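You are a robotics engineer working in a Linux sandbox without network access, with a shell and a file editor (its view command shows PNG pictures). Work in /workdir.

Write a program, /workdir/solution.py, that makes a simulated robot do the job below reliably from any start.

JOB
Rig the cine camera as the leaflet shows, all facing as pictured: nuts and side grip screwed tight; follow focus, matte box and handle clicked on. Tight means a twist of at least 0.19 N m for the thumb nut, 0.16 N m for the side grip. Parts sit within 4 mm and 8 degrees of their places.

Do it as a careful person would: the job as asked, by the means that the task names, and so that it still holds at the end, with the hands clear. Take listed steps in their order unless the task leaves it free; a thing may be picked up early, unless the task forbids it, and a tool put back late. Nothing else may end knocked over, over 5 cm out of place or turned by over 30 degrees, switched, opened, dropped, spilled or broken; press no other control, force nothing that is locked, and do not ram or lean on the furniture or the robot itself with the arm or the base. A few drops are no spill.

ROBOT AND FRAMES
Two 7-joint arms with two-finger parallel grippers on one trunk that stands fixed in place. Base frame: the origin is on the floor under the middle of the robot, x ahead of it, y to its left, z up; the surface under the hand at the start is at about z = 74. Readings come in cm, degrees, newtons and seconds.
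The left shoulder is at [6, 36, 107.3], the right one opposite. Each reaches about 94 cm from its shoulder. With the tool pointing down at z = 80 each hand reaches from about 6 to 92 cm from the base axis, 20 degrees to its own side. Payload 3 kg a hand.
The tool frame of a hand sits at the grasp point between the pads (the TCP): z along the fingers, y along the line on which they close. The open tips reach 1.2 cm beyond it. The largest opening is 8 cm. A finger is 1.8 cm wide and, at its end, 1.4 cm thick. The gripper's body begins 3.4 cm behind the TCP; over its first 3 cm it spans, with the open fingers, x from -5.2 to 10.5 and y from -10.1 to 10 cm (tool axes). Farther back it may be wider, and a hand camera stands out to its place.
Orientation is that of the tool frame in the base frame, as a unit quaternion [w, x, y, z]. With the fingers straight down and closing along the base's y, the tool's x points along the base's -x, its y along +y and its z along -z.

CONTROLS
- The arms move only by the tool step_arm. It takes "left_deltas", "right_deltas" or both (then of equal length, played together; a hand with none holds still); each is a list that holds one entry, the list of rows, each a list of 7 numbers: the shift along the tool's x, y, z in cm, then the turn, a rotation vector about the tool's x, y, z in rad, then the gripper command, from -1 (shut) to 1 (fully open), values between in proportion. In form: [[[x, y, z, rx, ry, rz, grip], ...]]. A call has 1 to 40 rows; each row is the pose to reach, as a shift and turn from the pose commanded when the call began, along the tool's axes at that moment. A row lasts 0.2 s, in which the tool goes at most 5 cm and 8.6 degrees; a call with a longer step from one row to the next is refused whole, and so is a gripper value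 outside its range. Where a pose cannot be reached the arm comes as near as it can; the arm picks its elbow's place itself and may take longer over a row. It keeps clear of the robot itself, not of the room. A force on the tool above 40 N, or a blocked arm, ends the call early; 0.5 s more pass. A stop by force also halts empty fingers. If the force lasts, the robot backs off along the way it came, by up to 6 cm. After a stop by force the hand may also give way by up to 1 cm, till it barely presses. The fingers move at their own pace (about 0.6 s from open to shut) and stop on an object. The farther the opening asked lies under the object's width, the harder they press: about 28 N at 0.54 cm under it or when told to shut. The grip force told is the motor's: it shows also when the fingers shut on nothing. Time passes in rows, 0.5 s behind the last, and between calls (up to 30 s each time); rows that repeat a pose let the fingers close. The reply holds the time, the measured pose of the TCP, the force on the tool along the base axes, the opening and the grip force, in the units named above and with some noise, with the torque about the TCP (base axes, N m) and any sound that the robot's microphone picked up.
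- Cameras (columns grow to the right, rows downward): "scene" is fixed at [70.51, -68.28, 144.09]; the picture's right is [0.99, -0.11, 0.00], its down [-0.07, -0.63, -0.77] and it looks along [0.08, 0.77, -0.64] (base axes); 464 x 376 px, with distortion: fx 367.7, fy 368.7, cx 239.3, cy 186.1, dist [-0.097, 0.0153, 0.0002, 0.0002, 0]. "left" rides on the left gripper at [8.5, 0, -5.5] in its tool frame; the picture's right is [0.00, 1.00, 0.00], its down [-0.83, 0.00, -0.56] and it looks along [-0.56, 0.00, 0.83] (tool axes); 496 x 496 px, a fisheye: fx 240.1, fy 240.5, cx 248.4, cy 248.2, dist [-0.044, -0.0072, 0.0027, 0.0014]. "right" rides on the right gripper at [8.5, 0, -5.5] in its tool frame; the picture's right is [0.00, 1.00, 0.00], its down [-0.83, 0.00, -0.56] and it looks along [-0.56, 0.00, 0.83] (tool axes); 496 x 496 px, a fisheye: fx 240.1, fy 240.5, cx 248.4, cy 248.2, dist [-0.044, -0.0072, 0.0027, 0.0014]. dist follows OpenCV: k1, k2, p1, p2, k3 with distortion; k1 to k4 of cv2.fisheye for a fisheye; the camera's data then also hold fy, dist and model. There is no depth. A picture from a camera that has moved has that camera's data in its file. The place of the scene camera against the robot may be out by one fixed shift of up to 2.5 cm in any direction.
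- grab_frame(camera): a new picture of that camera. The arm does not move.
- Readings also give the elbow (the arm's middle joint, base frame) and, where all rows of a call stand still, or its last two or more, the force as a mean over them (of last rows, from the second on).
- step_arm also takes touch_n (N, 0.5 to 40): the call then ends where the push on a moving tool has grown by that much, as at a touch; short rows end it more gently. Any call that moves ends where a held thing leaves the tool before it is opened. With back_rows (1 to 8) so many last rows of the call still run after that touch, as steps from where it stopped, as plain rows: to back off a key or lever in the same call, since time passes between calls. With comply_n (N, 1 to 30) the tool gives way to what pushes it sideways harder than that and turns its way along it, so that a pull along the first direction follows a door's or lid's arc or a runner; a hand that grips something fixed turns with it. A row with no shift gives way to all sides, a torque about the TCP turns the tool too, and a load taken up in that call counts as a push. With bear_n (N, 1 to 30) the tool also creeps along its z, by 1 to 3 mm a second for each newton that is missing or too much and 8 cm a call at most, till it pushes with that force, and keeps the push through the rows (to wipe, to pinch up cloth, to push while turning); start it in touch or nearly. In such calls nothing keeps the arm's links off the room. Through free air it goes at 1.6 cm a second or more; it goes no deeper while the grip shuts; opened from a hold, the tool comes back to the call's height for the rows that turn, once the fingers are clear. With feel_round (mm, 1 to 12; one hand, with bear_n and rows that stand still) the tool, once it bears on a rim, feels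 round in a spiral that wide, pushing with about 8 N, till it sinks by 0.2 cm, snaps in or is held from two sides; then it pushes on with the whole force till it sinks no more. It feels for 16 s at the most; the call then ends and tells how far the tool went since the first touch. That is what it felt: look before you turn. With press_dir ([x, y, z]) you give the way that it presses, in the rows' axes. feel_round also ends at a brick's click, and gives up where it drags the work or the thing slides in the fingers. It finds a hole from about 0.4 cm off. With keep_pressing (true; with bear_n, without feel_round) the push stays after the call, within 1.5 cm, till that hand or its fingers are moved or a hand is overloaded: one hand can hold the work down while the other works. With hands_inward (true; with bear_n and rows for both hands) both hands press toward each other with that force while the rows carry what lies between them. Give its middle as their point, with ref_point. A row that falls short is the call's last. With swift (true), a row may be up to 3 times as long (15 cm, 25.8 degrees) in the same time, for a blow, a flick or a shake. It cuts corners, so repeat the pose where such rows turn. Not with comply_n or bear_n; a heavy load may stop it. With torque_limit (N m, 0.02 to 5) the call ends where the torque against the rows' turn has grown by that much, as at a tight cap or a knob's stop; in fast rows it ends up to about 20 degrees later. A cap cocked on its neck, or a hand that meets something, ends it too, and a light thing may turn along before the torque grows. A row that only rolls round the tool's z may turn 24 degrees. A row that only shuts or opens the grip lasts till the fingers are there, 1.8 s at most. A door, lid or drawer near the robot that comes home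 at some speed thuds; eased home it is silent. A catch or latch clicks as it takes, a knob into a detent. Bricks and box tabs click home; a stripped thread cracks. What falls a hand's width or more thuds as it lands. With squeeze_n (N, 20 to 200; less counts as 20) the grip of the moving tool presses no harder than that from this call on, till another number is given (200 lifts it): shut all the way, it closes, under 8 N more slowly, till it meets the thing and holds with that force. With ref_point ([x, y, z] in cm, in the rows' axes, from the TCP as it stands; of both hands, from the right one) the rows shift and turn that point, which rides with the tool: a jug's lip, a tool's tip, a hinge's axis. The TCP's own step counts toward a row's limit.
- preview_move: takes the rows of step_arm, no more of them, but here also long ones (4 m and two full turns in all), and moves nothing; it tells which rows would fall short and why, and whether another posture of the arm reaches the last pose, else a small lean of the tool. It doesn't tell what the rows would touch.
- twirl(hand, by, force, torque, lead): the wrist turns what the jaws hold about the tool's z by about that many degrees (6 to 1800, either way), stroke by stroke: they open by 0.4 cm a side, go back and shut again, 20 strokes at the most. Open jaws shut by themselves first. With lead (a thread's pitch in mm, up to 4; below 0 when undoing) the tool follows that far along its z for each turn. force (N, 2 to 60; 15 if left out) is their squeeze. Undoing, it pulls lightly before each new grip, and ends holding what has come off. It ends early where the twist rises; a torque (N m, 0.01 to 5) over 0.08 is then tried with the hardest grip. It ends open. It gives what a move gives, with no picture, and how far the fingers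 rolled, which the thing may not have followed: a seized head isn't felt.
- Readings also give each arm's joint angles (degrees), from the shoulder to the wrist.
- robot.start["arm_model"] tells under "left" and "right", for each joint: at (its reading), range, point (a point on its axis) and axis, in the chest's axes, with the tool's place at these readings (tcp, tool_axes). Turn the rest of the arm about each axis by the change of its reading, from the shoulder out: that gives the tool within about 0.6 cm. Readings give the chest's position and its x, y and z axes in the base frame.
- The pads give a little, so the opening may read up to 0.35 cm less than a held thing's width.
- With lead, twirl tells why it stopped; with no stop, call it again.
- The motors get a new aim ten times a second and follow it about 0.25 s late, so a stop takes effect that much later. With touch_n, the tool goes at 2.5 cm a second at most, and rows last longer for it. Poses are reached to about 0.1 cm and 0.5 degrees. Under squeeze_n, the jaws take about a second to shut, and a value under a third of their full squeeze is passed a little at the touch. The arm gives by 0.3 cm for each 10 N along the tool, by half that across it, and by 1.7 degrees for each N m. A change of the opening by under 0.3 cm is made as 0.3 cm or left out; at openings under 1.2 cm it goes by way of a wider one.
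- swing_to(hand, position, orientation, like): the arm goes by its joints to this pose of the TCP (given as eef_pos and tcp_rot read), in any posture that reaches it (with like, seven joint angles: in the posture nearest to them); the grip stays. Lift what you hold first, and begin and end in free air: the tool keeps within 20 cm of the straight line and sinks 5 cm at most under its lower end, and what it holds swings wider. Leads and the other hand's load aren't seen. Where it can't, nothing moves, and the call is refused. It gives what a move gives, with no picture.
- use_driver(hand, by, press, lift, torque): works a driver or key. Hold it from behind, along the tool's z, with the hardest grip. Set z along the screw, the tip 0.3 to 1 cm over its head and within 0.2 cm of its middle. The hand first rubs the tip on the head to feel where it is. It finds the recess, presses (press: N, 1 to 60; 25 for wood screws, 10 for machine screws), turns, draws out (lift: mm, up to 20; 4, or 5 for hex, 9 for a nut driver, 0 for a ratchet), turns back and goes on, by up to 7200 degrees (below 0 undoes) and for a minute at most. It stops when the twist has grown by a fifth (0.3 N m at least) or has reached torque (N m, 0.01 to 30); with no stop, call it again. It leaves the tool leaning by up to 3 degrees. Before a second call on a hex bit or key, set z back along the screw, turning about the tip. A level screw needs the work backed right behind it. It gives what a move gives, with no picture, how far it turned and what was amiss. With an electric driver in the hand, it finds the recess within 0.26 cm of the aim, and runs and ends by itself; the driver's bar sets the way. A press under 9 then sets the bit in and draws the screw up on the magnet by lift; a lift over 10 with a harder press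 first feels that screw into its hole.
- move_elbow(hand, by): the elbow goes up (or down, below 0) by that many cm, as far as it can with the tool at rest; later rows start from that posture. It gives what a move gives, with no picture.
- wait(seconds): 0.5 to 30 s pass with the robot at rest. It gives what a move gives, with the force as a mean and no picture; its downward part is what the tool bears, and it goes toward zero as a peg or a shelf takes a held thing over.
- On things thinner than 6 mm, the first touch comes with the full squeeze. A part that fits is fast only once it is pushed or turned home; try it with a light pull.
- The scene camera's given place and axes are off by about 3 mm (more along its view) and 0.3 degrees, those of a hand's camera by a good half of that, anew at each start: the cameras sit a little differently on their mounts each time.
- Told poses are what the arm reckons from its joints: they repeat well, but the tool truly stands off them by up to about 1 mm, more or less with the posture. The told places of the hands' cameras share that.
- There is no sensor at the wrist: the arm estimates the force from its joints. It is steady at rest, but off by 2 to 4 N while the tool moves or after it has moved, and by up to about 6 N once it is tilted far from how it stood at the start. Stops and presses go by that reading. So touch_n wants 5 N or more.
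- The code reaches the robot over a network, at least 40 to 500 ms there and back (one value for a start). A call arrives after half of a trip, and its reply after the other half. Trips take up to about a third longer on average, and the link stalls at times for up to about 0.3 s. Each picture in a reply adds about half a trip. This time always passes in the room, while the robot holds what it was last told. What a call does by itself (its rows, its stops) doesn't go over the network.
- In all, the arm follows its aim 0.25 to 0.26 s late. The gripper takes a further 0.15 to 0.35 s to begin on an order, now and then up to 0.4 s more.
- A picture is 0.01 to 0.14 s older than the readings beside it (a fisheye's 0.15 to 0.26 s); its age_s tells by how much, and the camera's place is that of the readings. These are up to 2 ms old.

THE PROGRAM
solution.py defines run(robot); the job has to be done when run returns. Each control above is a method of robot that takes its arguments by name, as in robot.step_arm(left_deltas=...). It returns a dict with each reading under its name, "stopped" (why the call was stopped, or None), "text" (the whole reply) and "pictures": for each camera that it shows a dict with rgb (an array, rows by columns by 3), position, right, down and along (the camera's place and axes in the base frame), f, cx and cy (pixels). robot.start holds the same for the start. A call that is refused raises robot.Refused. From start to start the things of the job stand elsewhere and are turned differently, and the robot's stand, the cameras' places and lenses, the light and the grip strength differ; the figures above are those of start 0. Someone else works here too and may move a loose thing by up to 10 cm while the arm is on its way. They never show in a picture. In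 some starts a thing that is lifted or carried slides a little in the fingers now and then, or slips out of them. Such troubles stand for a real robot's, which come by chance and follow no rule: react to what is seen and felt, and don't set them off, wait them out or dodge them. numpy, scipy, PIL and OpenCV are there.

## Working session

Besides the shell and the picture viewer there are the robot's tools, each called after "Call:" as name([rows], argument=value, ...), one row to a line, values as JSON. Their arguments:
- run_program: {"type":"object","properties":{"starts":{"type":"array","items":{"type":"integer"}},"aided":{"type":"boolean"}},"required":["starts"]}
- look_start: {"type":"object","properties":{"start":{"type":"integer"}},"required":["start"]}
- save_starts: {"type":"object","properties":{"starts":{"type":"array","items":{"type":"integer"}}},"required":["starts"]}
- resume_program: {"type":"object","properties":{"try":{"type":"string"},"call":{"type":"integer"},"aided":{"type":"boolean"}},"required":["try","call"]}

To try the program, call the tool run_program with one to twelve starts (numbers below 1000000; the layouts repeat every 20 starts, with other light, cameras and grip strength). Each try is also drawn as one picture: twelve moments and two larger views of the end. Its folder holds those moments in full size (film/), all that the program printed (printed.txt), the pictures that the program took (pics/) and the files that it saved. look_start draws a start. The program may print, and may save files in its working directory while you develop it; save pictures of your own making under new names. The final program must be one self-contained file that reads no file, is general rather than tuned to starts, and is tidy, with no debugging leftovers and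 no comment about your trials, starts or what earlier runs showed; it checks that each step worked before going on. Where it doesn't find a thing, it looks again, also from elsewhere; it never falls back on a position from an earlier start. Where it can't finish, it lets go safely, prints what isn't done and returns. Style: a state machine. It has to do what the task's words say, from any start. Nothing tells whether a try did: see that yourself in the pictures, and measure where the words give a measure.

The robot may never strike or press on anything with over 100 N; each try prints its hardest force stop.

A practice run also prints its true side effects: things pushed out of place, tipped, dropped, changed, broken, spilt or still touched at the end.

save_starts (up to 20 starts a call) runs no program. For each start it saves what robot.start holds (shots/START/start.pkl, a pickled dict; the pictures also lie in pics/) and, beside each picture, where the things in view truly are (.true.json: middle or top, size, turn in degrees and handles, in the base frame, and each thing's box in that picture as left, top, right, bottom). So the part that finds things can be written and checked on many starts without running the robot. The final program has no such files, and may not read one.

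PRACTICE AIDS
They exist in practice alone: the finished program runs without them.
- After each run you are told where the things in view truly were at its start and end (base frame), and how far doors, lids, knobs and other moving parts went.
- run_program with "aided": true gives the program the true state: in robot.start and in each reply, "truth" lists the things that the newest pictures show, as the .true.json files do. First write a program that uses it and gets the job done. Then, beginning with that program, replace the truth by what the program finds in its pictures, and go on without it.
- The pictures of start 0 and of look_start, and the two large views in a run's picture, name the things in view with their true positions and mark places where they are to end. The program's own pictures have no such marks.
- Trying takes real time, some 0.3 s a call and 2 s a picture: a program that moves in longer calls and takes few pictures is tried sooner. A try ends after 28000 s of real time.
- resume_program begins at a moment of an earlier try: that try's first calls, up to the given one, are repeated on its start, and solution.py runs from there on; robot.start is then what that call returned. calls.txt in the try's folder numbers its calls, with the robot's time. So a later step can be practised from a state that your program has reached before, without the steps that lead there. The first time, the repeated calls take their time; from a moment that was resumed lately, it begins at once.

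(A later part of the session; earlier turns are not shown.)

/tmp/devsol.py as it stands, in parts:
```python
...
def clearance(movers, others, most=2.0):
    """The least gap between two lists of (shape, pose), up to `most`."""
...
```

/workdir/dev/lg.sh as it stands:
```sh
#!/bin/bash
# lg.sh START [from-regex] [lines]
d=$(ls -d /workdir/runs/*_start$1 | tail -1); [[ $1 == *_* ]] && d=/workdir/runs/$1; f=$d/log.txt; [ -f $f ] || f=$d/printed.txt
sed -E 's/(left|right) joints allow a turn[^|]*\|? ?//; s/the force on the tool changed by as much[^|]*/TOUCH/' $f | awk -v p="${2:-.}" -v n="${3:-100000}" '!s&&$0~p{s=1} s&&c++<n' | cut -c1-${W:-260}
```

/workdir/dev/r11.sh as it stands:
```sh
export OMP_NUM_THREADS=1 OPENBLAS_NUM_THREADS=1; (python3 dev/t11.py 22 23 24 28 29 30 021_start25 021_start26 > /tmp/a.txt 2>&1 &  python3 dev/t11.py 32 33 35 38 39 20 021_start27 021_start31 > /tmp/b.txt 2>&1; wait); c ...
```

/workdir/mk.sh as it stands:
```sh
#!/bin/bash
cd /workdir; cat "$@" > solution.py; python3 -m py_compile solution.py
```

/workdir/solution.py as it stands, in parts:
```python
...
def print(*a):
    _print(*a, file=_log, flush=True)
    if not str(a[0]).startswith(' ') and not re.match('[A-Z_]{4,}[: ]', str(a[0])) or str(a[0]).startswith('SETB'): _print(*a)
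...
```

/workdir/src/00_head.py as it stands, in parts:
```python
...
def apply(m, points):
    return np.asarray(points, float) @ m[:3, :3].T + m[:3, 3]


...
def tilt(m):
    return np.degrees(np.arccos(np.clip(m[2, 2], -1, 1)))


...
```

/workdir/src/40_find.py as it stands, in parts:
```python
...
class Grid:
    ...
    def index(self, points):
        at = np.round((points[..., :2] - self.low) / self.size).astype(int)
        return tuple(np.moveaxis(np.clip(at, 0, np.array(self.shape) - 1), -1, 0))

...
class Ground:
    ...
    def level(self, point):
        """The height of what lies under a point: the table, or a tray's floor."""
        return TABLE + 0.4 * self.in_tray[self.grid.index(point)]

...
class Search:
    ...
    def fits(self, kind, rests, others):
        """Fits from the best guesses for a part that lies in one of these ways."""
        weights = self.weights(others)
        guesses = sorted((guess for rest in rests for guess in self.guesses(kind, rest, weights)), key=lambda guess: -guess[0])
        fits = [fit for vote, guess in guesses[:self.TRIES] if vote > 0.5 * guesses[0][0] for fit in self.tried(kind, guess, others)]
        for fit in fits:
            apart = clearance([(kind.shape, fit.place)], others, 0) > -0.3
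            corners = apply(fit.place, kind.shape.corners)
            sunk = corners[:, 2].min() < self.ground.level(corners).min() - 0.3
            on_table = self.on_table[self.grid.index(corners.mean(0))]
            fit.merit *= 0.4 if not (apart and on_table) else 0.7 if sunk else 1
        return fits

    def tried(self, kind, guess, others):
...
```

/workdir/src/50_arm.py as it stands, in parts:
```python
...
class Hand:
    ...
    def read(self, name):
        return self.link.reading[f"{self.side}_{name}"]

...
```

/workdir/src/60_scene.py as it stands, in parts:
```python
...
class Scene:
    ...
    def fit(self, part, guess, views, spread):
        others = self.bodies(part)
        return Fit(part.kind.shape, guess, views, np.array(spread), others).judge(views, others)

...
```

```bash
cd /workdir && python3 - <<'E'
s=open('src/40_find.py').read()
a=s.index("            apart = clearance([(kind.shape, fit.place)]"); b=s.index("        return fits\n",a)
s=s[:a]+'''            apart = clearance([(kind.shape, fit.place)], others, 0) > -0.3
            on_table = self.on_table[self.grid.index(apply(fit.place, kind.shape.centre))]
            corners = apply(fit.place, kind.shape.corners)
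            sunk = self.ground.level(corners).min() - corners[:, 2].min()
            fit.merit *= np.interp(sunk, (0.33, 0.5), (1, 0.65)) if apart and on_table else 0.4
'''+s[b:]
open('src/40_find.py','w').write(s)
s=open('src/60_scene.py').read()
old='''        return fit.merit * (1 if tilt(fit.place) < 25 else 0.87) \\
'''
new='''        return fit.merit * np.interp(tilt(fit.place), (3, 6, 24, 26), (1, 0.95, 0.95, 0.87)) \\
'''
assert old in s; s=s.replace(old,new)
open('src/60_scene.py','w').write(s)
E
export OMP_NUM_THREADS=1 OPENBLAS_NUM_THREADS=1; python3 dev/t12.py 029_start24 68 78 10; bash dev/r11.sh;  bash dev/lg.sh 21 | grep -A40 "didn't close" | grep -E "stock|fit " | cut -c1-200 | head -3
```

```text
029_start24 thumb nut truth [([53.0, -20.1, 75.1], -94.0, 180)]
  stage 0 1s #0 0.01*0.80=0.01 e4.7 t1
  stage 1 1s #0 0.28*0.71=0.20 e20.4 t1
  stage 2 2s #0 0.74*0.95=0.46 e0.5 t0
  stage 3 2s #6 0.74*0.96=0.71 e0.2 t179 | #7 0.74*0.95=0.46 e0.5 t1 | #4 0.52*0.98=0.51 e45.9 t93
  stage 4 7s #4 0.74*0.96=0.71 e0.2 t179 | #1 0.74*0.96=0.71 e0.2 t177 | #5 0.74*0.95=0.46 e0.5 t2
22 21s bas 57*76, ora 59*84, !!mic 64*90 (0.4 1 0)
23 23s bas 55*75
24 25s bas 56*80, cam 54*90, ora 55*79
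28 23s bas 57*79, cam 54*84, tea 57*86, ora 57*78
29 17s bas 58*79, foc 66*75
30 30s bas 55*74, cam 53*82, tea 57*86, ora 57*81
021_start25 18s bas 59*80
021_start26 30s bas 57*80, foc 60*82, !!ora 55*84 (0.4 0 0)
[0.68114213 0.89071224]
32 29s bas 54*78, cam 53*87, tea 55*87, ora 54*82, !!mic 73*98 (0.5 1 0)
33 25s bas 51*77, pos 59*83, cam 50*81, tea 58*85, ora 55*85, !!mic 57*89 (0.4 0 0)
35 30s bas 56*75, cam 54*80, ora 61*78
38 26s bas 59*76, cam 52*79, ora 59*83
39 26s bas 54*75, foc 61*80, ora 53*79
20 24s bas 55*75, cam 58*86, ora 56*83
021_start27 23s 
021_start31 24s bas 54*79, ora 57*82
[0.67274932 0.88511118]
     stock thumb nut [54.3, -34.3, 74.3]/0/0, thumb nut [47.4, -34.4, 74.3]/0/0, microphone [62.8, -36.4, 74.4]/-93/0, battery [53.1, 12.0, 74.2]/90/0, top handle [68.4, -34.6, 74.3]/-92/0, field moni
     fit follow focus 0.53*0.70 moved [-0.0, 0.03, -0.0] [0.1, -0.4, 0.4] ERR [-0.06, -0.09, -0.09] yaw 0.2 tilt 0.3/0.0
     fit side grip 0.78*0.95 moved [0.04, 0.05, 0.06] [0.0, -0.1, 0.0] ERR [0.04, -0.03, -0.03] yaw 0.0 tilt 0.1/0.0
```

```bash
cd /workdir && cat src/10_shape.py src/30_view.py
```

```text
# ---------------------------------------------------------------- shapes

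class Solid:
    """A convex body, lofted through rings of corners."""

    def __init__(self, rings, paint):
        rings = np.asarray(rings, float)
        levels, sides = rings.shape[:2]
        self.rings, self.paint = rings, paint
        self.corners = rings.reshape(-1, 3)
        self.centre = (self.corners.min(0) + self.corners.max(0)) / 2
        self.radius = np.linalg.norm(self.corners - self.centre, axis=1).max()
        ahead = np.roll(rings, -1, axis=1)
        walls = np.cross(ahead[1:] - rings[:-1], rings[1:] - ahead[:-1]).reshape(-1, 3)
        caps = np.cross(rings, ahead).sum(1)[[0, -1]]
        normals = unit(np.vstack([walls, caps]))
        anchors = np.vstack([rings[:-1].reshape(-1, 3), rings[0, 0], rings[-1, 0]])
        outward = np.sign(((anchors - self.corners.mean(0)) * normals).sum(1))
        self.normals = normals * outward[:, None]
        self.offsets = (self.normals * anchors).sum(1)
        edges = []
        for level, side in itertools.product(range(levels), range(sides)):
            here = level * sides + side
            below = here - sides if level else len(walls)
            above = here if level < levels - 1 else len(walls) + 1
            edges.append((here, level * sides + (side + 1) % sides, below, above))
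            if level < levels - 1:
                edges.append((here, here + sides, here, level * sides + (side - 1) % sides))
        self.edges = np.array(edges)

    def moved(self, by):
        return Solid(apply(by, self.rings), self.paint)

    def hit(self, origin, rays):
        """Distance along each ray to the body (inf for a miss), and the face met."""
        slope = rays @ self.normals.T
        slope[np.abs(slope) < 1e-9] = 1e-9
        reach = (self.offsets - self.normals @ origin) / slope
        entry = np.where(slope < 0, reach, -np.inf)
        face = entry.argmax(1)
        near = entry[np.arange(len(rays)), face]
        far = np.where(slope > 0, reach, np.inf).min(1)
        return np.where((near < far) & (near > 0), near, np.inf), face


class Shape:
    """A union of solids, with points spread along its edges."""

    def __init__(self, solids, spacing=0.25):
        self.solids = solids
        self.corners = np.vstack([s.corners for s in solids])
        self.low, self.high = self.corners.min(0), self.corners.max(0)
        self.centre = (self.low + self.high) / 2
        self.radius = np.linalg.norm(self.corners - self.centre, axis=1).max()
        ends, faces, owner, first = [], [], [], 0
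        for k, solid in enumerate(solids):
            ends.append(solid.edges[:, :2] + first)
            faces.append(solid.normals[solid.edges[:, 2:]])
            owner += [k] * len(solid.edges)
            first += len(solid.corners)
        ends = np.vstack(ends)
        span = self.corners[ends[:, 1]] - self.corners[ends[:, 0]]
        counts = np.maximum(1, np.round(np.linalg.norm(span, axis=1) / spacing)).astype(int)
        edge = np.repeat(np.arange(len(ends)), counts)
        self.ends = ends[edge]
        self.share = np.concatenate([(np.arange(n) + 0.5) / n for n in counts])[:, None]
        self.points = self.corners[self.ends[:, 0]] + self.share * span[edge]
        self.tangents = unit(span[edge])
        self.faces = np.vstack(faces)[edge]
        self.sharp = (self.faces[:, 0] * self.faces[:, 1]).sum(1) < 0.8
        self.owner = np.array(owner)[edge]
        wire = np.vstack([self.corners, self.points, [solid.corners.mean(0) for solid in solids]])
        self.wire = wire[np.unique(np.round(wire / 0.4), axis=0, return_index=True)[1]]
        self.normals = np.vstack([s.normals for s in solids])
        self.offsets = np.concatenate([s.offsets for s in solids])
        self.firsts = np.cumsum([0] + [len(s.offsets) for s in solids[:-1]])

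    def about(self, point):
        """The same shape with its origin at the point."""
        return Shape([solid.moved(pose(-point)) for solid in self.solids], 0.15)

    def distance(self, points, most):
        """How near the points come to the shape (below 0: inside), up to `most`."""
        points = points[((points > self.low - most) & (points < self.high + most)).all(1)]
        if not len(points):
            return most
        return min(most, np.maximum.reduceat(points @ self.normals.T - self.offsets, self.firsts, axis=1).min())


def box(x0, x1, y0, y1, z0, z1, paint):
    return Solid([[(x0, y0, z), (x1, y0, z), (x1, y1, z), (x0, y1, z)] for z in (z0, z1)], paint)


def lathe(axis, u, v, profile, paint, sides=20):
    """A body of revolution; u and v place its axis, profile lists (height, radius)."""
    angle = (np.arange(sides) + 0.5) * 2 * np.pi / sides
    grow = 2 / (1 + np.cos(np.pi / sides))
    order = {"x": [2, 0, 1], "y": [0, 2, 1], "z": [0, 1, 2]}[axis]
    rings = [np.c_[u + grow * r * np.cos(angle), v + grow * r * np.sin(angle), np.full(sides, h)]
             for h, r in profile]
    return Solid(np.array(rings)[..., order], paint)


def rod(axis, u, v, h0, h1, radius, paint, sides=20):
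    return lathe(axis, u, v, [(h0, radius), (h1, radius)], paint, sides)


def prism(axis, outline, h0, h1, paint):
    order = {"x": [2, 0, 1], "y": [0, 2, 1], "z": [0, 1, 2]}[axis]
    return Solid(np.array([[(*p, h) for p in outline] for h in (h0, h1)])[..., order], paint)


def cast(bodies, origin, rays):
    """Trace rays through (shape, pose) pairs: depth, body, solid, normal and paint met."""
    depth = np.full(len(rays), np.inf)
    body, part, paint = (np.full(len(rays), -1) for _ in range(3))
    normal = np.zeros_like(rays)

    def passing(centre, radius, start, directions):
        to = centre - start
        return directions @ to > np.sqrt(to @ to - radius ** 2) if to @ to > radius ** 2 \
            else np.ones(len(directions), bool)

    for b, (shape, place) in enumerate(bodies):
        near = np.flatnonzero(passing(apply(place, shape.centre), shape.radius, origin, rays))
        if not len(near):
            continue
        start, local = apply(inverse(place), origin), rays[near] @ place[:3, :3]
        for k, solid in enumerate(shape.solids):
            some = np.flatnonzero(passing(solid.centre, solid.radius, start, local))
            if not len(some):
                continue
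            reach, face = solid.hit(start, local[some])
            closer = reach < depth[near[some]]
            at = near[some[closer]]
            depth[at], body[at], part[at], paint[at] = reach[closer], b, k, solid.paint
            normal[at] = solid.normals[face[closer]] @ place[:3, :3].T
    return depth, body, part, normal, paint


def clearance(movers, others, most=2.0):
    """The least gap between two lists of (shape, pose), up to `most`."""
    if not others:
        return most
    centres = np.array([apply(place, shape.centre) for shape, place in others])
    radii = np.array([shape.radius for shape, _ in others])
    for shape, place in movers:
        gaps = np.linalg.norm(centres - apply(place, shape.centre), axis=1) - radii - shape.radius
        for k in np.flatnonzero(gaps < max(most, 0)):
            other, where = others[k]
            relative = inverse(where) @ place
            reach = max(most, 0.01)
            most = min(most, other.distance(apply(relative, shape.wire), reach),
                       shape.distance(apply(inverse(relative), other.wire), reach))
    return most


def lowest(bodies):
    return min(apply(place, shape.corners)[:, 2].min() for shape, place in bodies)


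# ---------------------------------------------------------------- pictures

# Each paint against the bare table, in log units: lightness of top and side faces,
# the spread of lightness, red minus green, blue minus green.
TONES = np.array([[-0.95, -1.25, 0.30, -0.03, 0.07], [-0.58, -0.76, 0.22, -0.04, 0.07],
                  [-0.22, -0.35, 0.18, -0.05, 0.09], [0.15, -0.20, 0.22, -0.05, 0.06],
                  [-0.02, -0.30, 0.35, -0.03, 0.06], [-0.72, -1.15, 0.35, 1.00, -0.07],
                  [-0.45, -0.75, 0.30, -0.36, 0.55], [-0.45, -0.85, 0.30, 0.55, -0.57],
                  [-0.37, -0.85, 0.30, -0.85, 0.02], [-0.90, -0.90, 0.80, 0.00, 0.05],
                  [-0.60, -0.84, 0.20, 0.24, -0.15], [-0.85, -0.85, 0.50, 0.00, 0.00],
                  [-0.70, -0.70, 0.60, 0.00, 0.00], [0.10, 0.10, 0.25, -0.06, 0.10]])


def mismatch(tones, paint, upward=0.5):
    """How unlike a paint the given tones are, in standard deviations squared."""
    top, side, spread, red, blue = np.moveaxis(TONES[np.minimum(paint, FINGER)], -1, 0)
    hue = np.stack([red, blue], -1)
    vivid = np.linalg.norm(hue, axis=-1)
    off = tones[..., 1:] - hue
    paler = (off * unit(hue)).sum(-1)
    error = ((tones[..., 0] - side - upward * (top - side)) / spread) ** 2 \
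        + (paler / (0.03 + 0.25 * vivid)) ** 2 + ((off ** 2).sum(-1) - paler ** 2) / (0.05 + 0.08 * vivid) ** 2
    return np.where(np.isin(paint, (HOLE, GLASS, SCREEN, GROUND)), 1.0, error)


class View:
    """One picture with its camera.  `place` has the columns right, down, along."""

    def __init__(self, picture):
        self.place = pose(picture["position"], Rotation.from_matrix(
            np.array([picture["right"], picture["down"], picture["along"]], float).T).as_matrix())
        self.focal = np.array([picture["f"], picture.get("fy", picture["f"])])
        self.middle = np.array([picture["cx"], picture["cy"]]) - 0.5
        self.dist = np.asarray(picture["dist"], float)
        self.rgb = np.asarray(picture["rgb"], np.float32)
        self.white = np.full(3, 170, np.float32)
        self.bodies = []

    def moved(self, by):
        """The same picture, with its camera and all that it hides carried by a pose."""
        view = copy.copy(self)
        view.place = by @ self.place
        view.bodies = [(shape, by @ place) for shape, place in self.bodies]
        return view

    def bend(self, angle):
        a2, k = angle * angle, self.dist
        return 1 + a2 * (k[0] + a2 * (k[1] + a2 * (k[2] + a2 * k[3])))

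    def project(self, points):
        c = (points - self.place[:3, 3]) @ self.place[:3, :3]
        off = np.hypot(c[..., 0], c[..., 1]) + 1e-9
        angle = np.arctan2(off, c[..., 2])
        return c[..., :2] * (angle * self.bend(np.minimum(angle, 1.3)) / off)[..., None] * self.focal + self.middle

    def rays(self, pixels):
        flat = (pixels - self.middle) / self.focal
        off = np.hypot(flat[..., 0], flat[..., 1]) + 1e-9
        angle = off
        for _ in range(6):
            angle = off / self.bend(np.minimum(angle, 1.3))
        c = np.concatenate([flat * (np.sin(angle) / off)[..., None], np.cos(angle)[..., None]], -1)
        return c @ self.place[:3, :3].T

    def shows(self, pixels, margin=0):
        return np.linalg.norm(pixels - self.middle, axis=-1) < 238 - margin

    def sees(self, point):
        """Whether the point lies in the picture, and not behind a hand."""
        eye = self.place[:3, 3]
        return self.shows(self.project(point), 12) and cast(self.bodies, eye, unit([point - eye]))[1][0] < 0

    def balance(self, others, ground=None):
        """Take the table's colour as white: what its bare part shows or, with no map yet, the commonest light one."""
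        eye = self.place[:3, 3]
        pixels = np.indices((80, 66)).reshape(2, -1).T * 6.0 + 10
        pixels = pixels[self.shows(pixels, 20) & (self.rays(pixels)[:, 2] < -0.35)]
        pixels = pixels[cast(self.bodies + others, eye, self.rays(pixels))[1] < 0]
        if len(pixels) < 50:
            return
        rays = self.rays(pixels)
        logs = np.log(self.sample(cv2.blur(self.rgb, (3, 3)), pixels[None])[0] + 8)
        table = logs.mean(1) >= np.percentile(logs.mean(1), 65)
        if ground:
            bare = ground.room[ground.grid.index(eye + rays * (TABLE - eye[2]) / rays[:, 2:])] > 1
            table = bare if bare.sum() > 50 else table
        self.white = np.float32(np.exp(np.median(logs[table], 0)) - 8)

    def sample(self, image, pixels):
        grid = pixels.reshape(-1, pixels.shape[-2], 2).astype(np.float32)
        out = cv2.remap(image, grid[..., 0], grid[..., 1], cv2.INTER_LINEAR, borderMode=cv2.BORDER_REPLICATE)
        return out.reshape(pixels.shape[:-1] + image.shape[2:])

    def tones(self, rgb):
        logs = np.log(rgb / self.white + 0.08)
        return np.stack([logs.mean(-1), logs[..., 0] - logs[..., 1], logs[..., 2] - logs[..., 1]], -1)


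class Outline:
    """The edge points of a body that a view shows, and the paint on either side of each."""

    def __init__(self, view, shape, place, others, most=400):
        eye = view.place[:3, 3]
        sight = shape.points - apply(inverse(place), eye)
        facing = np.einsum("nkj,nj->nk", shape.faces, sight) < 0
        rim = facing[:, 0] != facing[:, 1]
        across = np.linalg.norm(np.cross(unit(sight), shape.tangents), axis=1)
        index = np.flatnonzero((rim | (shape.sharp & facing[:, 0])) & (across > 0.2))
        index = index[view.shows(view.project(apply(place, shape.points[index])), 4)]
        if len(index) > 3 * most:
            index = index[np.linspace(0, len(index) - 1, 3 * most).astype(int)]
        points = apply(place, shape.points[index])
        pixels = view.project(points)
        along = unit(view.project(points + 0.01 * shape.tangents[index] @ place[:3, :3].T) - pixels)
        normals = along[:, ::-1] * [1, -1]
        rays = view.rays(np.concatenate([pixels, pixels - 1.3 * normals, pixels + 1.3 * normals]))
        depth, body, part, normal, paint = (
            a.reshape(3, len(index), *a.shape[1:]) for a in cast([(shape, place)] + others, eye, rays))
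        own = (body == 0) & (part == shape.owner[index])
        distance = np.linalg.norm(points - eye, axis=1)
        depth = np.minimum(depth, 1e3)
        bent = (normal[1] * normal[2]).sum(1) < 0.8
        stepped = (np.abs(depth[1] - depth[2]) > 0.6) & ((body[1] != body[2]) | (part[1] != part[2]))
        keep = (depth[0] > distance - 0.06) & (own[1] | own[2]) & ((paint[1] != paint[2]) | bent | stepped) \
            & ~((body[1:] > 0) & (depth[1:] < distance - 0.3)).any(0)
        keep = np.flatnonzero(keep)
        if len(keep) > most:
            keep = keep[np.linspace(0, len(keep) - 1, most).astype(int)]
        self.index, self.points = index[keep], shape.points[index[keep]]
        self.pixels, self.normals = pixels[keep], normals[keep]
        self.paints = np.where(paint[1:, keep] < 0, GROUND, paint[1:, keep]).T
```

```bash
cd /workdir && grep -ho "heard: [a-z ,]*" runs/02[6-9]*/log.txt | sort | uniq -c; grep -hE "^[a-z][a-z ]*: " runs/02[0-8]*/log.txt | sort | uniq -c | sort -rn | head -50; python3 -m pyflakes --version; python3 -m pycodestyle --version; ./mk.sh src/*.py; awk 'length>120{n++} END{print n, NR}' solution.py; W=200 bash dev/lg.sh 028_start2 "SCREW: thumb" 75 | tail -22 | sed -E 's/ J[-0-9,]+//'
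```

```text
     68 heard: snap
      8 heard: snap 
     11 heard: thud
      4 heard: thud 
      5 side grip: it slipped out of the fingers
      5 cage post: it doesn't go onto its seat
      4 top plate: no hand can take it as it lies
      4 follow focus: the left hand finds no way
      4 follow focus: the fingers didn't close on it
      3 top plate: the right hand finds no way
      3 top plate: it slipped out of the fingers
      3 thumb nut: it is no longer where it was seen
      3 side grip: it doesn't come tight
      2 top plate: it isn't to be seen
      2 thumb nut: the fingers didn't close on it
      2 orange filter: it is no longer where it was seen
      2 follow focus: it slipped out of the fingers
      2 follow focus: it is no longer where it was seen
      1 top plate: the right hand was held up: stopped in row 30 (right hand): the force on the tool passed its limit at 40 N (the readings are from after the stop); the commanded pose is now the measured one
      1 top plate: the right hand was held up: it fell short
      1 top plate: it is no longer where it was seen
      1 thumb nut: no hand can take it as it lies
      1 the right hand was held up: None
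      1 side grip: the rod base isn't to be seen
      1 side grip: the rig is no longer where it was seen
      1 side grip: it isn't to be seen
      1 side grip: it is no longer where it was seen
      1 orange filter: it doesn't go onto its seat
      1 matte box: the fingers didn't close on it
      1 follow focus: the fingers met something on the way to it
      1 field monitor: the right hand was held up: stopped in row 5 (right hand): the force on the tool changed by as much as was asked; the commanded pose now lies on the row's line, as far along as the tool got
      1 field monitor: it is no longer where it was seen
      1 cine camera: the fingers met something on the way to it
      1 cine camera: it slipped out of the fingers
      1 cage post: no hand can take it as it lies
      1 cage post: it isn't seen at its seat
      1 cage post: it is no longer where it was seen
      1 battery: it slipped out of the fingers
25 2270
   #360 t694 r n8 {'torque_limit': 0.23} -> [50.11, -5.64, 87.67] w2.36 F[0, 0, 0] G35 Tz-0.17 yaw-53 stopped in row 4 (right hand): the torque grew by the amount asked; the c
   #361 t696 r n8  -> [50.12, -5.68, 87.66] w2.40 F[-1, 1, 0] G35 Tz0.24 yaw-94 
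   #362 t698 r n1  -> [50.12, -5.68, 87.66] w3.38 F[0, 1, 0] G0 Tz0.02 yaw-95 
RELEASE: thumb nut t698 cpu57
   #363 t699 r n6  -> [50.15, -5.71, 94.67] w3.38 F[1, -1, 0] G0 Tz-0.11 yaw-95 
   #364 view 61 right
     refit_rig rod base 0.62*0.83 moved [-0.01, -0.0, -0.01] [-0.1, -0.0, 0.2] ERR [0.09, -0.01, 0.01] yaw 0.5 tilt 0.0/0.0
     fit thumb nut 0.79*0.97 moved [-0.02, 0.0, 0.01] [0.3, 0.3, -0.0] ERR [0.03, -0.07, 0.01] yaw 0.0 tilt 0.4/0.0
PLAN thumb nut right p0 mount lean 0/0 op 3.0/4.5 goal [58.5 -5.7 86. ] 89 y [0.  0.  1.8] w2.5
APPROACH: thumb nut t699 cpu58
   #365 t701 r n1  -> [50.16, -5.7, 94.65] w3.09 F[1, -1, 0] G0 Tz-0.11 yaw-95 
   #366 t703 r n7  -> [48.33, -22.0, 87.23] w3.09 F[-1, 1, 1] G0 Tz0.05 yaw-89 
   #367 t705 r n9 {'touch_n': 12} -> [48.35, -22.02, 83.31] w3.09 F[-1, -1, 1] G0 Tz0.14 yaw-89 
   #368 view 62 right
     fit thumb nut 0.77*1.01 moved [0.03, -0.1, -0.01] [0.1, -0.0, -0.0] ERR [-0.02, -0.05, 0.04] yaw 0.0 tilt 0.1/0.0
GRASP: thumb nut t705 cpu58
   #369 t706 r n1  -> [48.13, -22.03, 82.19] w3.09 F[0, 1, 0] G0 Tz0.32 yaw-89 
   #370 t710 r n15 {'touch_n': 7} -> [48.16, -22.05, 76.22] w3.09 F[0, 1, 2] G0 Tz0.18 yaw-89 
   #371 t711 r n1  -> [48.16, -22.05, 76.22] w2.40 F[0, 1, 2] G35 Tz0.17 yaw-89 
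   #372 t712 r n5 {'touch_n': 20} -> [48.17, -22.03, 78.59] w2.40 F[1, 1, 0] G34 Tz-0.06 yaw-89 
ALIGN: thumb nut t712 cpu58
   #373 t717 r n20  -> [58.32, -5.67, 92.28] w2.40 F[-1, 1, 0] G35 Tz-0.10 yaw0 
python3.13: No module named pyflakes
python3.13: No module named pycodestyle
ls: cannot access '/workdir/runs/*_start028_start2': No such file or directory
```

```bash
cd /workdir && grep -cE "side grip: it slipped" runs/02[0-8]*/log.txt | grep -v ":0"; grep -l "pop" runs/02*/log.txt; cat > dev/unused.py <<'E'
import ast,re,sys,collections
s=open('solution.py').read(); t=ast.parse(s); cnt=collections.Counter(re.findall(r'\w+',s))
for n in ast.walk(t):
    if isinstance(n,(ast.FunctionDef,ast.ClassDef)) and cnt[n.name]<2 and not n.name.startswith('__'): print('def',n.name,n.lineno)
st={n.attr for n in ast.walk(t) if isinstance(n,ast.Attribute) and isinstance(n.ctx,ast.Store)}; ld={n.attr for n in ast.walk(t) if isinstance(n,ast.Attribute) and isinstance(n.ctx,ast.Load)}
print('attrs never read',st-ld)
fn={m.name for c in ast.walk(t) if isinstance(c,ast.ClassDef) for m in c.body if isinstance(m,ast.FunctionDef) and not m.name.startswith('__')}; print('methods never used',fn-ld)
ld={n.id for n in ast.walk(t) if isinstance(n,ast.Name) and isinstance(n.ctx,ast.Load)}
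print('names never read',{n.id for n in ast.walk(t) if isinstance(n,ast.Name) and isinstance(n.ctx,ast.Store)}-ld)
print('imports',[a.name for n in t.body if isinstance(n,(ast.Import,ast.ImportFrom)) for a in n.names if (a.asname or a.name) not in ld])
for f in ast.walk(t):
    if isinstance(f,ast.FunctionDef):
        l={n.id for n in ast.walk(f) if isinstance(n,ast.Name) and isinstance(n.ctx,ast.Load)}
        u=({n.id for n in ast.walk(f) if isinstance(n,ast.Name) and isinstance(n.ctx,ast.Store)}|{a.arg for a in f.args.args})-l-{'_','self'}
        if u: print(f.name,u)
for i,l in enumerate(s.split('\n')):
    if len(l)>120: print(i+1,len(l),l.strip()[:150])
E
python3 dev/unused.py; grep -n "\.error\|\.count\b\|\.ends\|\.share\|glide\|\.twist\b\|\.force\b\|\.agreement" solution.py
```

```text
runs/020_start21/log.txt:1
runs/020_start24/log.txt:2
runs/020_start39/log.txt:2
runs/021_start26/log.txt
runs/023_start29/log.txt
def force 1227
attrs never read {'error'}
methods never used {'twist', 'force'}
names never read {'STEP', 'CELL', '_', 'TRIES', 'PAD', 'MOUNT'}
imports []
levels {'points'}
tally {'levels'}
weights {'others'}
470 124 pads = (itertools.product(np.linspace(-0.7, 0.7, 6), [side * (pinch.width / 2 - 0.08)], np.linspace(-0.25, 0.95, 6))
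825 123 return np.exp(np.average(np.log(likeness[seen] / area[seen] + 0.03), weights=area[seen] ** 0.3)) if seen.any() else 0.0
879 131 self.rims = [(TRAY_RIM, place) for place in self.find_trays(views, bodies, rough, covered | (np.abs(light + 0.35) < 0.22))]
913 122 line = cv2.filter2D(np.minimum(rough, 0.05), -1, np.exp(-(out / 0.6) ** 2) - 0.25 * np.exp(-(out / 2.0) ** 2))
914 127 votes.append(line * cv2.filter2D(1.0 * grey, -1, (out < 0) / (out < 0).sum(), borderType=cv2.BORDER_CONSTANT) ** 2)
938 127 return sorted((view for view in views if view.sees(point)), key=lambda view: np.linalg.norm(view.place[:3, 3] - point))[:4]
946 122 inner = apply(place, np.vstack([random.dirichlet(np.full(len(s.corners), 0.2), 6 + int(12 * s.radius)) @ s.corners
979 122 self.pictures.append((np.float32(depth * view.shows(pixels, 4)), np.sqrt(soft / view.white + 0.03), likeness))
1040 127 guesses = sorted((guess for rest in rests for guess in self.guesses(kind, rest, weights)), key=lambda guess: -guess[0])
1041 133 fits = [fit for vote, guess in guesses[:self.TRIES] if vote > 0.5 * guesses[0][0] for fit in self.tried(kind, guess, others)]
1272 126 self.aim = pose((self.tool if distance > 0.12 else self.aim)[:3, 3], (self.tool if angle > 0.7 else self.aim)[:3, :3])
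1300 124 return self.play([axis @ pose(rot=turn("z", a)) for a in np.linspace(now, angle, int(abs(angle - now) / step) + 2)],
1343 121 def __init__(self, name, kind, host=None, seat=(0, 0, 0), entry=0.0, bearing=0, clicks=False, winding=0, torque=0.0):
1667 122 for (_, pinch, grip), hand in itertools.product(self.usable(part.kind, part.kind.grips, place), self.scene.hands):
1673 122 + 3 * pinch.shallowness(grip) + abs(spin_between(place, seat)) * (0.1 if part.kind.fold else 0.01)
1676 128 return next((move for _, move in options[:60] if self.can_take(part, place, move) and self.can_leave(part, move)), None)
1696 124 cost = 0.5 * np.maximum(np.abs(np.linalg.norm(cells - hand.shoulder, axis=-1) - 56) - 8, 0) - np.minimum(free, 12) \
1704 121 for (number, pinch, grip), hand in itertools.product(self.usable(kind, kind.all_grips, place), self.scene.hands):
1730 121 for move.goal in sorted(goals, key=lambda goal: abs(spin_between(part.place @ move.grip, goal @ move.grip))):
1736 124 loose = [other for other in self.scene.parts if not other.mounted and other is not part and other.place is not None]
1768 121 legs = between(start, first, 0, step) + [first] + across + [last], between(last, end, 0, 0.5) + [end]
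1796 133 return distance_transform_edt(~taken) * grid.size, wire[np.unique(np.round(wire[:, :2] / 1.5), axis=0, return_index=True)[1]]
1806 151 return 0.5 * np.maximum(reach - 72, 0) + 0.1 * np.maximum(54 - cells[:, 0], 0) + 0.05 * abs(wrap(yaw + 90)) + 2 * np.maximum(2.5 - margin, 0) \
1837 149 tries.append((np.sum(1 + 60 * np.exp(-1.2 * gaps) + 300 * (gaps < 0.6)) + 2 * (track[:, 0] - ends[:, 0].max()).clip(0).sum(), track))
1848 129 options = [(self.effort(base, pinch, hand, base.place @ grip, path[-1] @ grip) + 0.5 * lean(grip), hand, pinch, grip)
157:        self.ends = ends[edge]
158:        self.share = np.concatenate([(np.arange(n) + 0.5) / n for n in counts])[:, None]
159:        self.points = self.corners[self.ends[:, 0]] + self.share * span[edge]
781:        self.shape, self.place, self.error = shape, guess, spread
782:        self.score, self.merit, self.count = 0.0, 0.0, 0
798:        self.count = len(edges)
800:        self.error = np.sqrt(np.diag(np.linalg.inv(information)))
804:        self.agreement = agreement(self.shape, self.place, views, others)
805:        self.merit = self.score * self.agreement
1274:    def glide(self, target, step=3.0, degrees=7.0, **options):
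1290:        self.glide(shifted(self.aim, max(0, 112 - self.aim[2, 3]) * UP))
1662:            + pinch.price + 5 * part.blamed.count(pinch) + self.random.uniform(0, 3 * part.setbacks)
```

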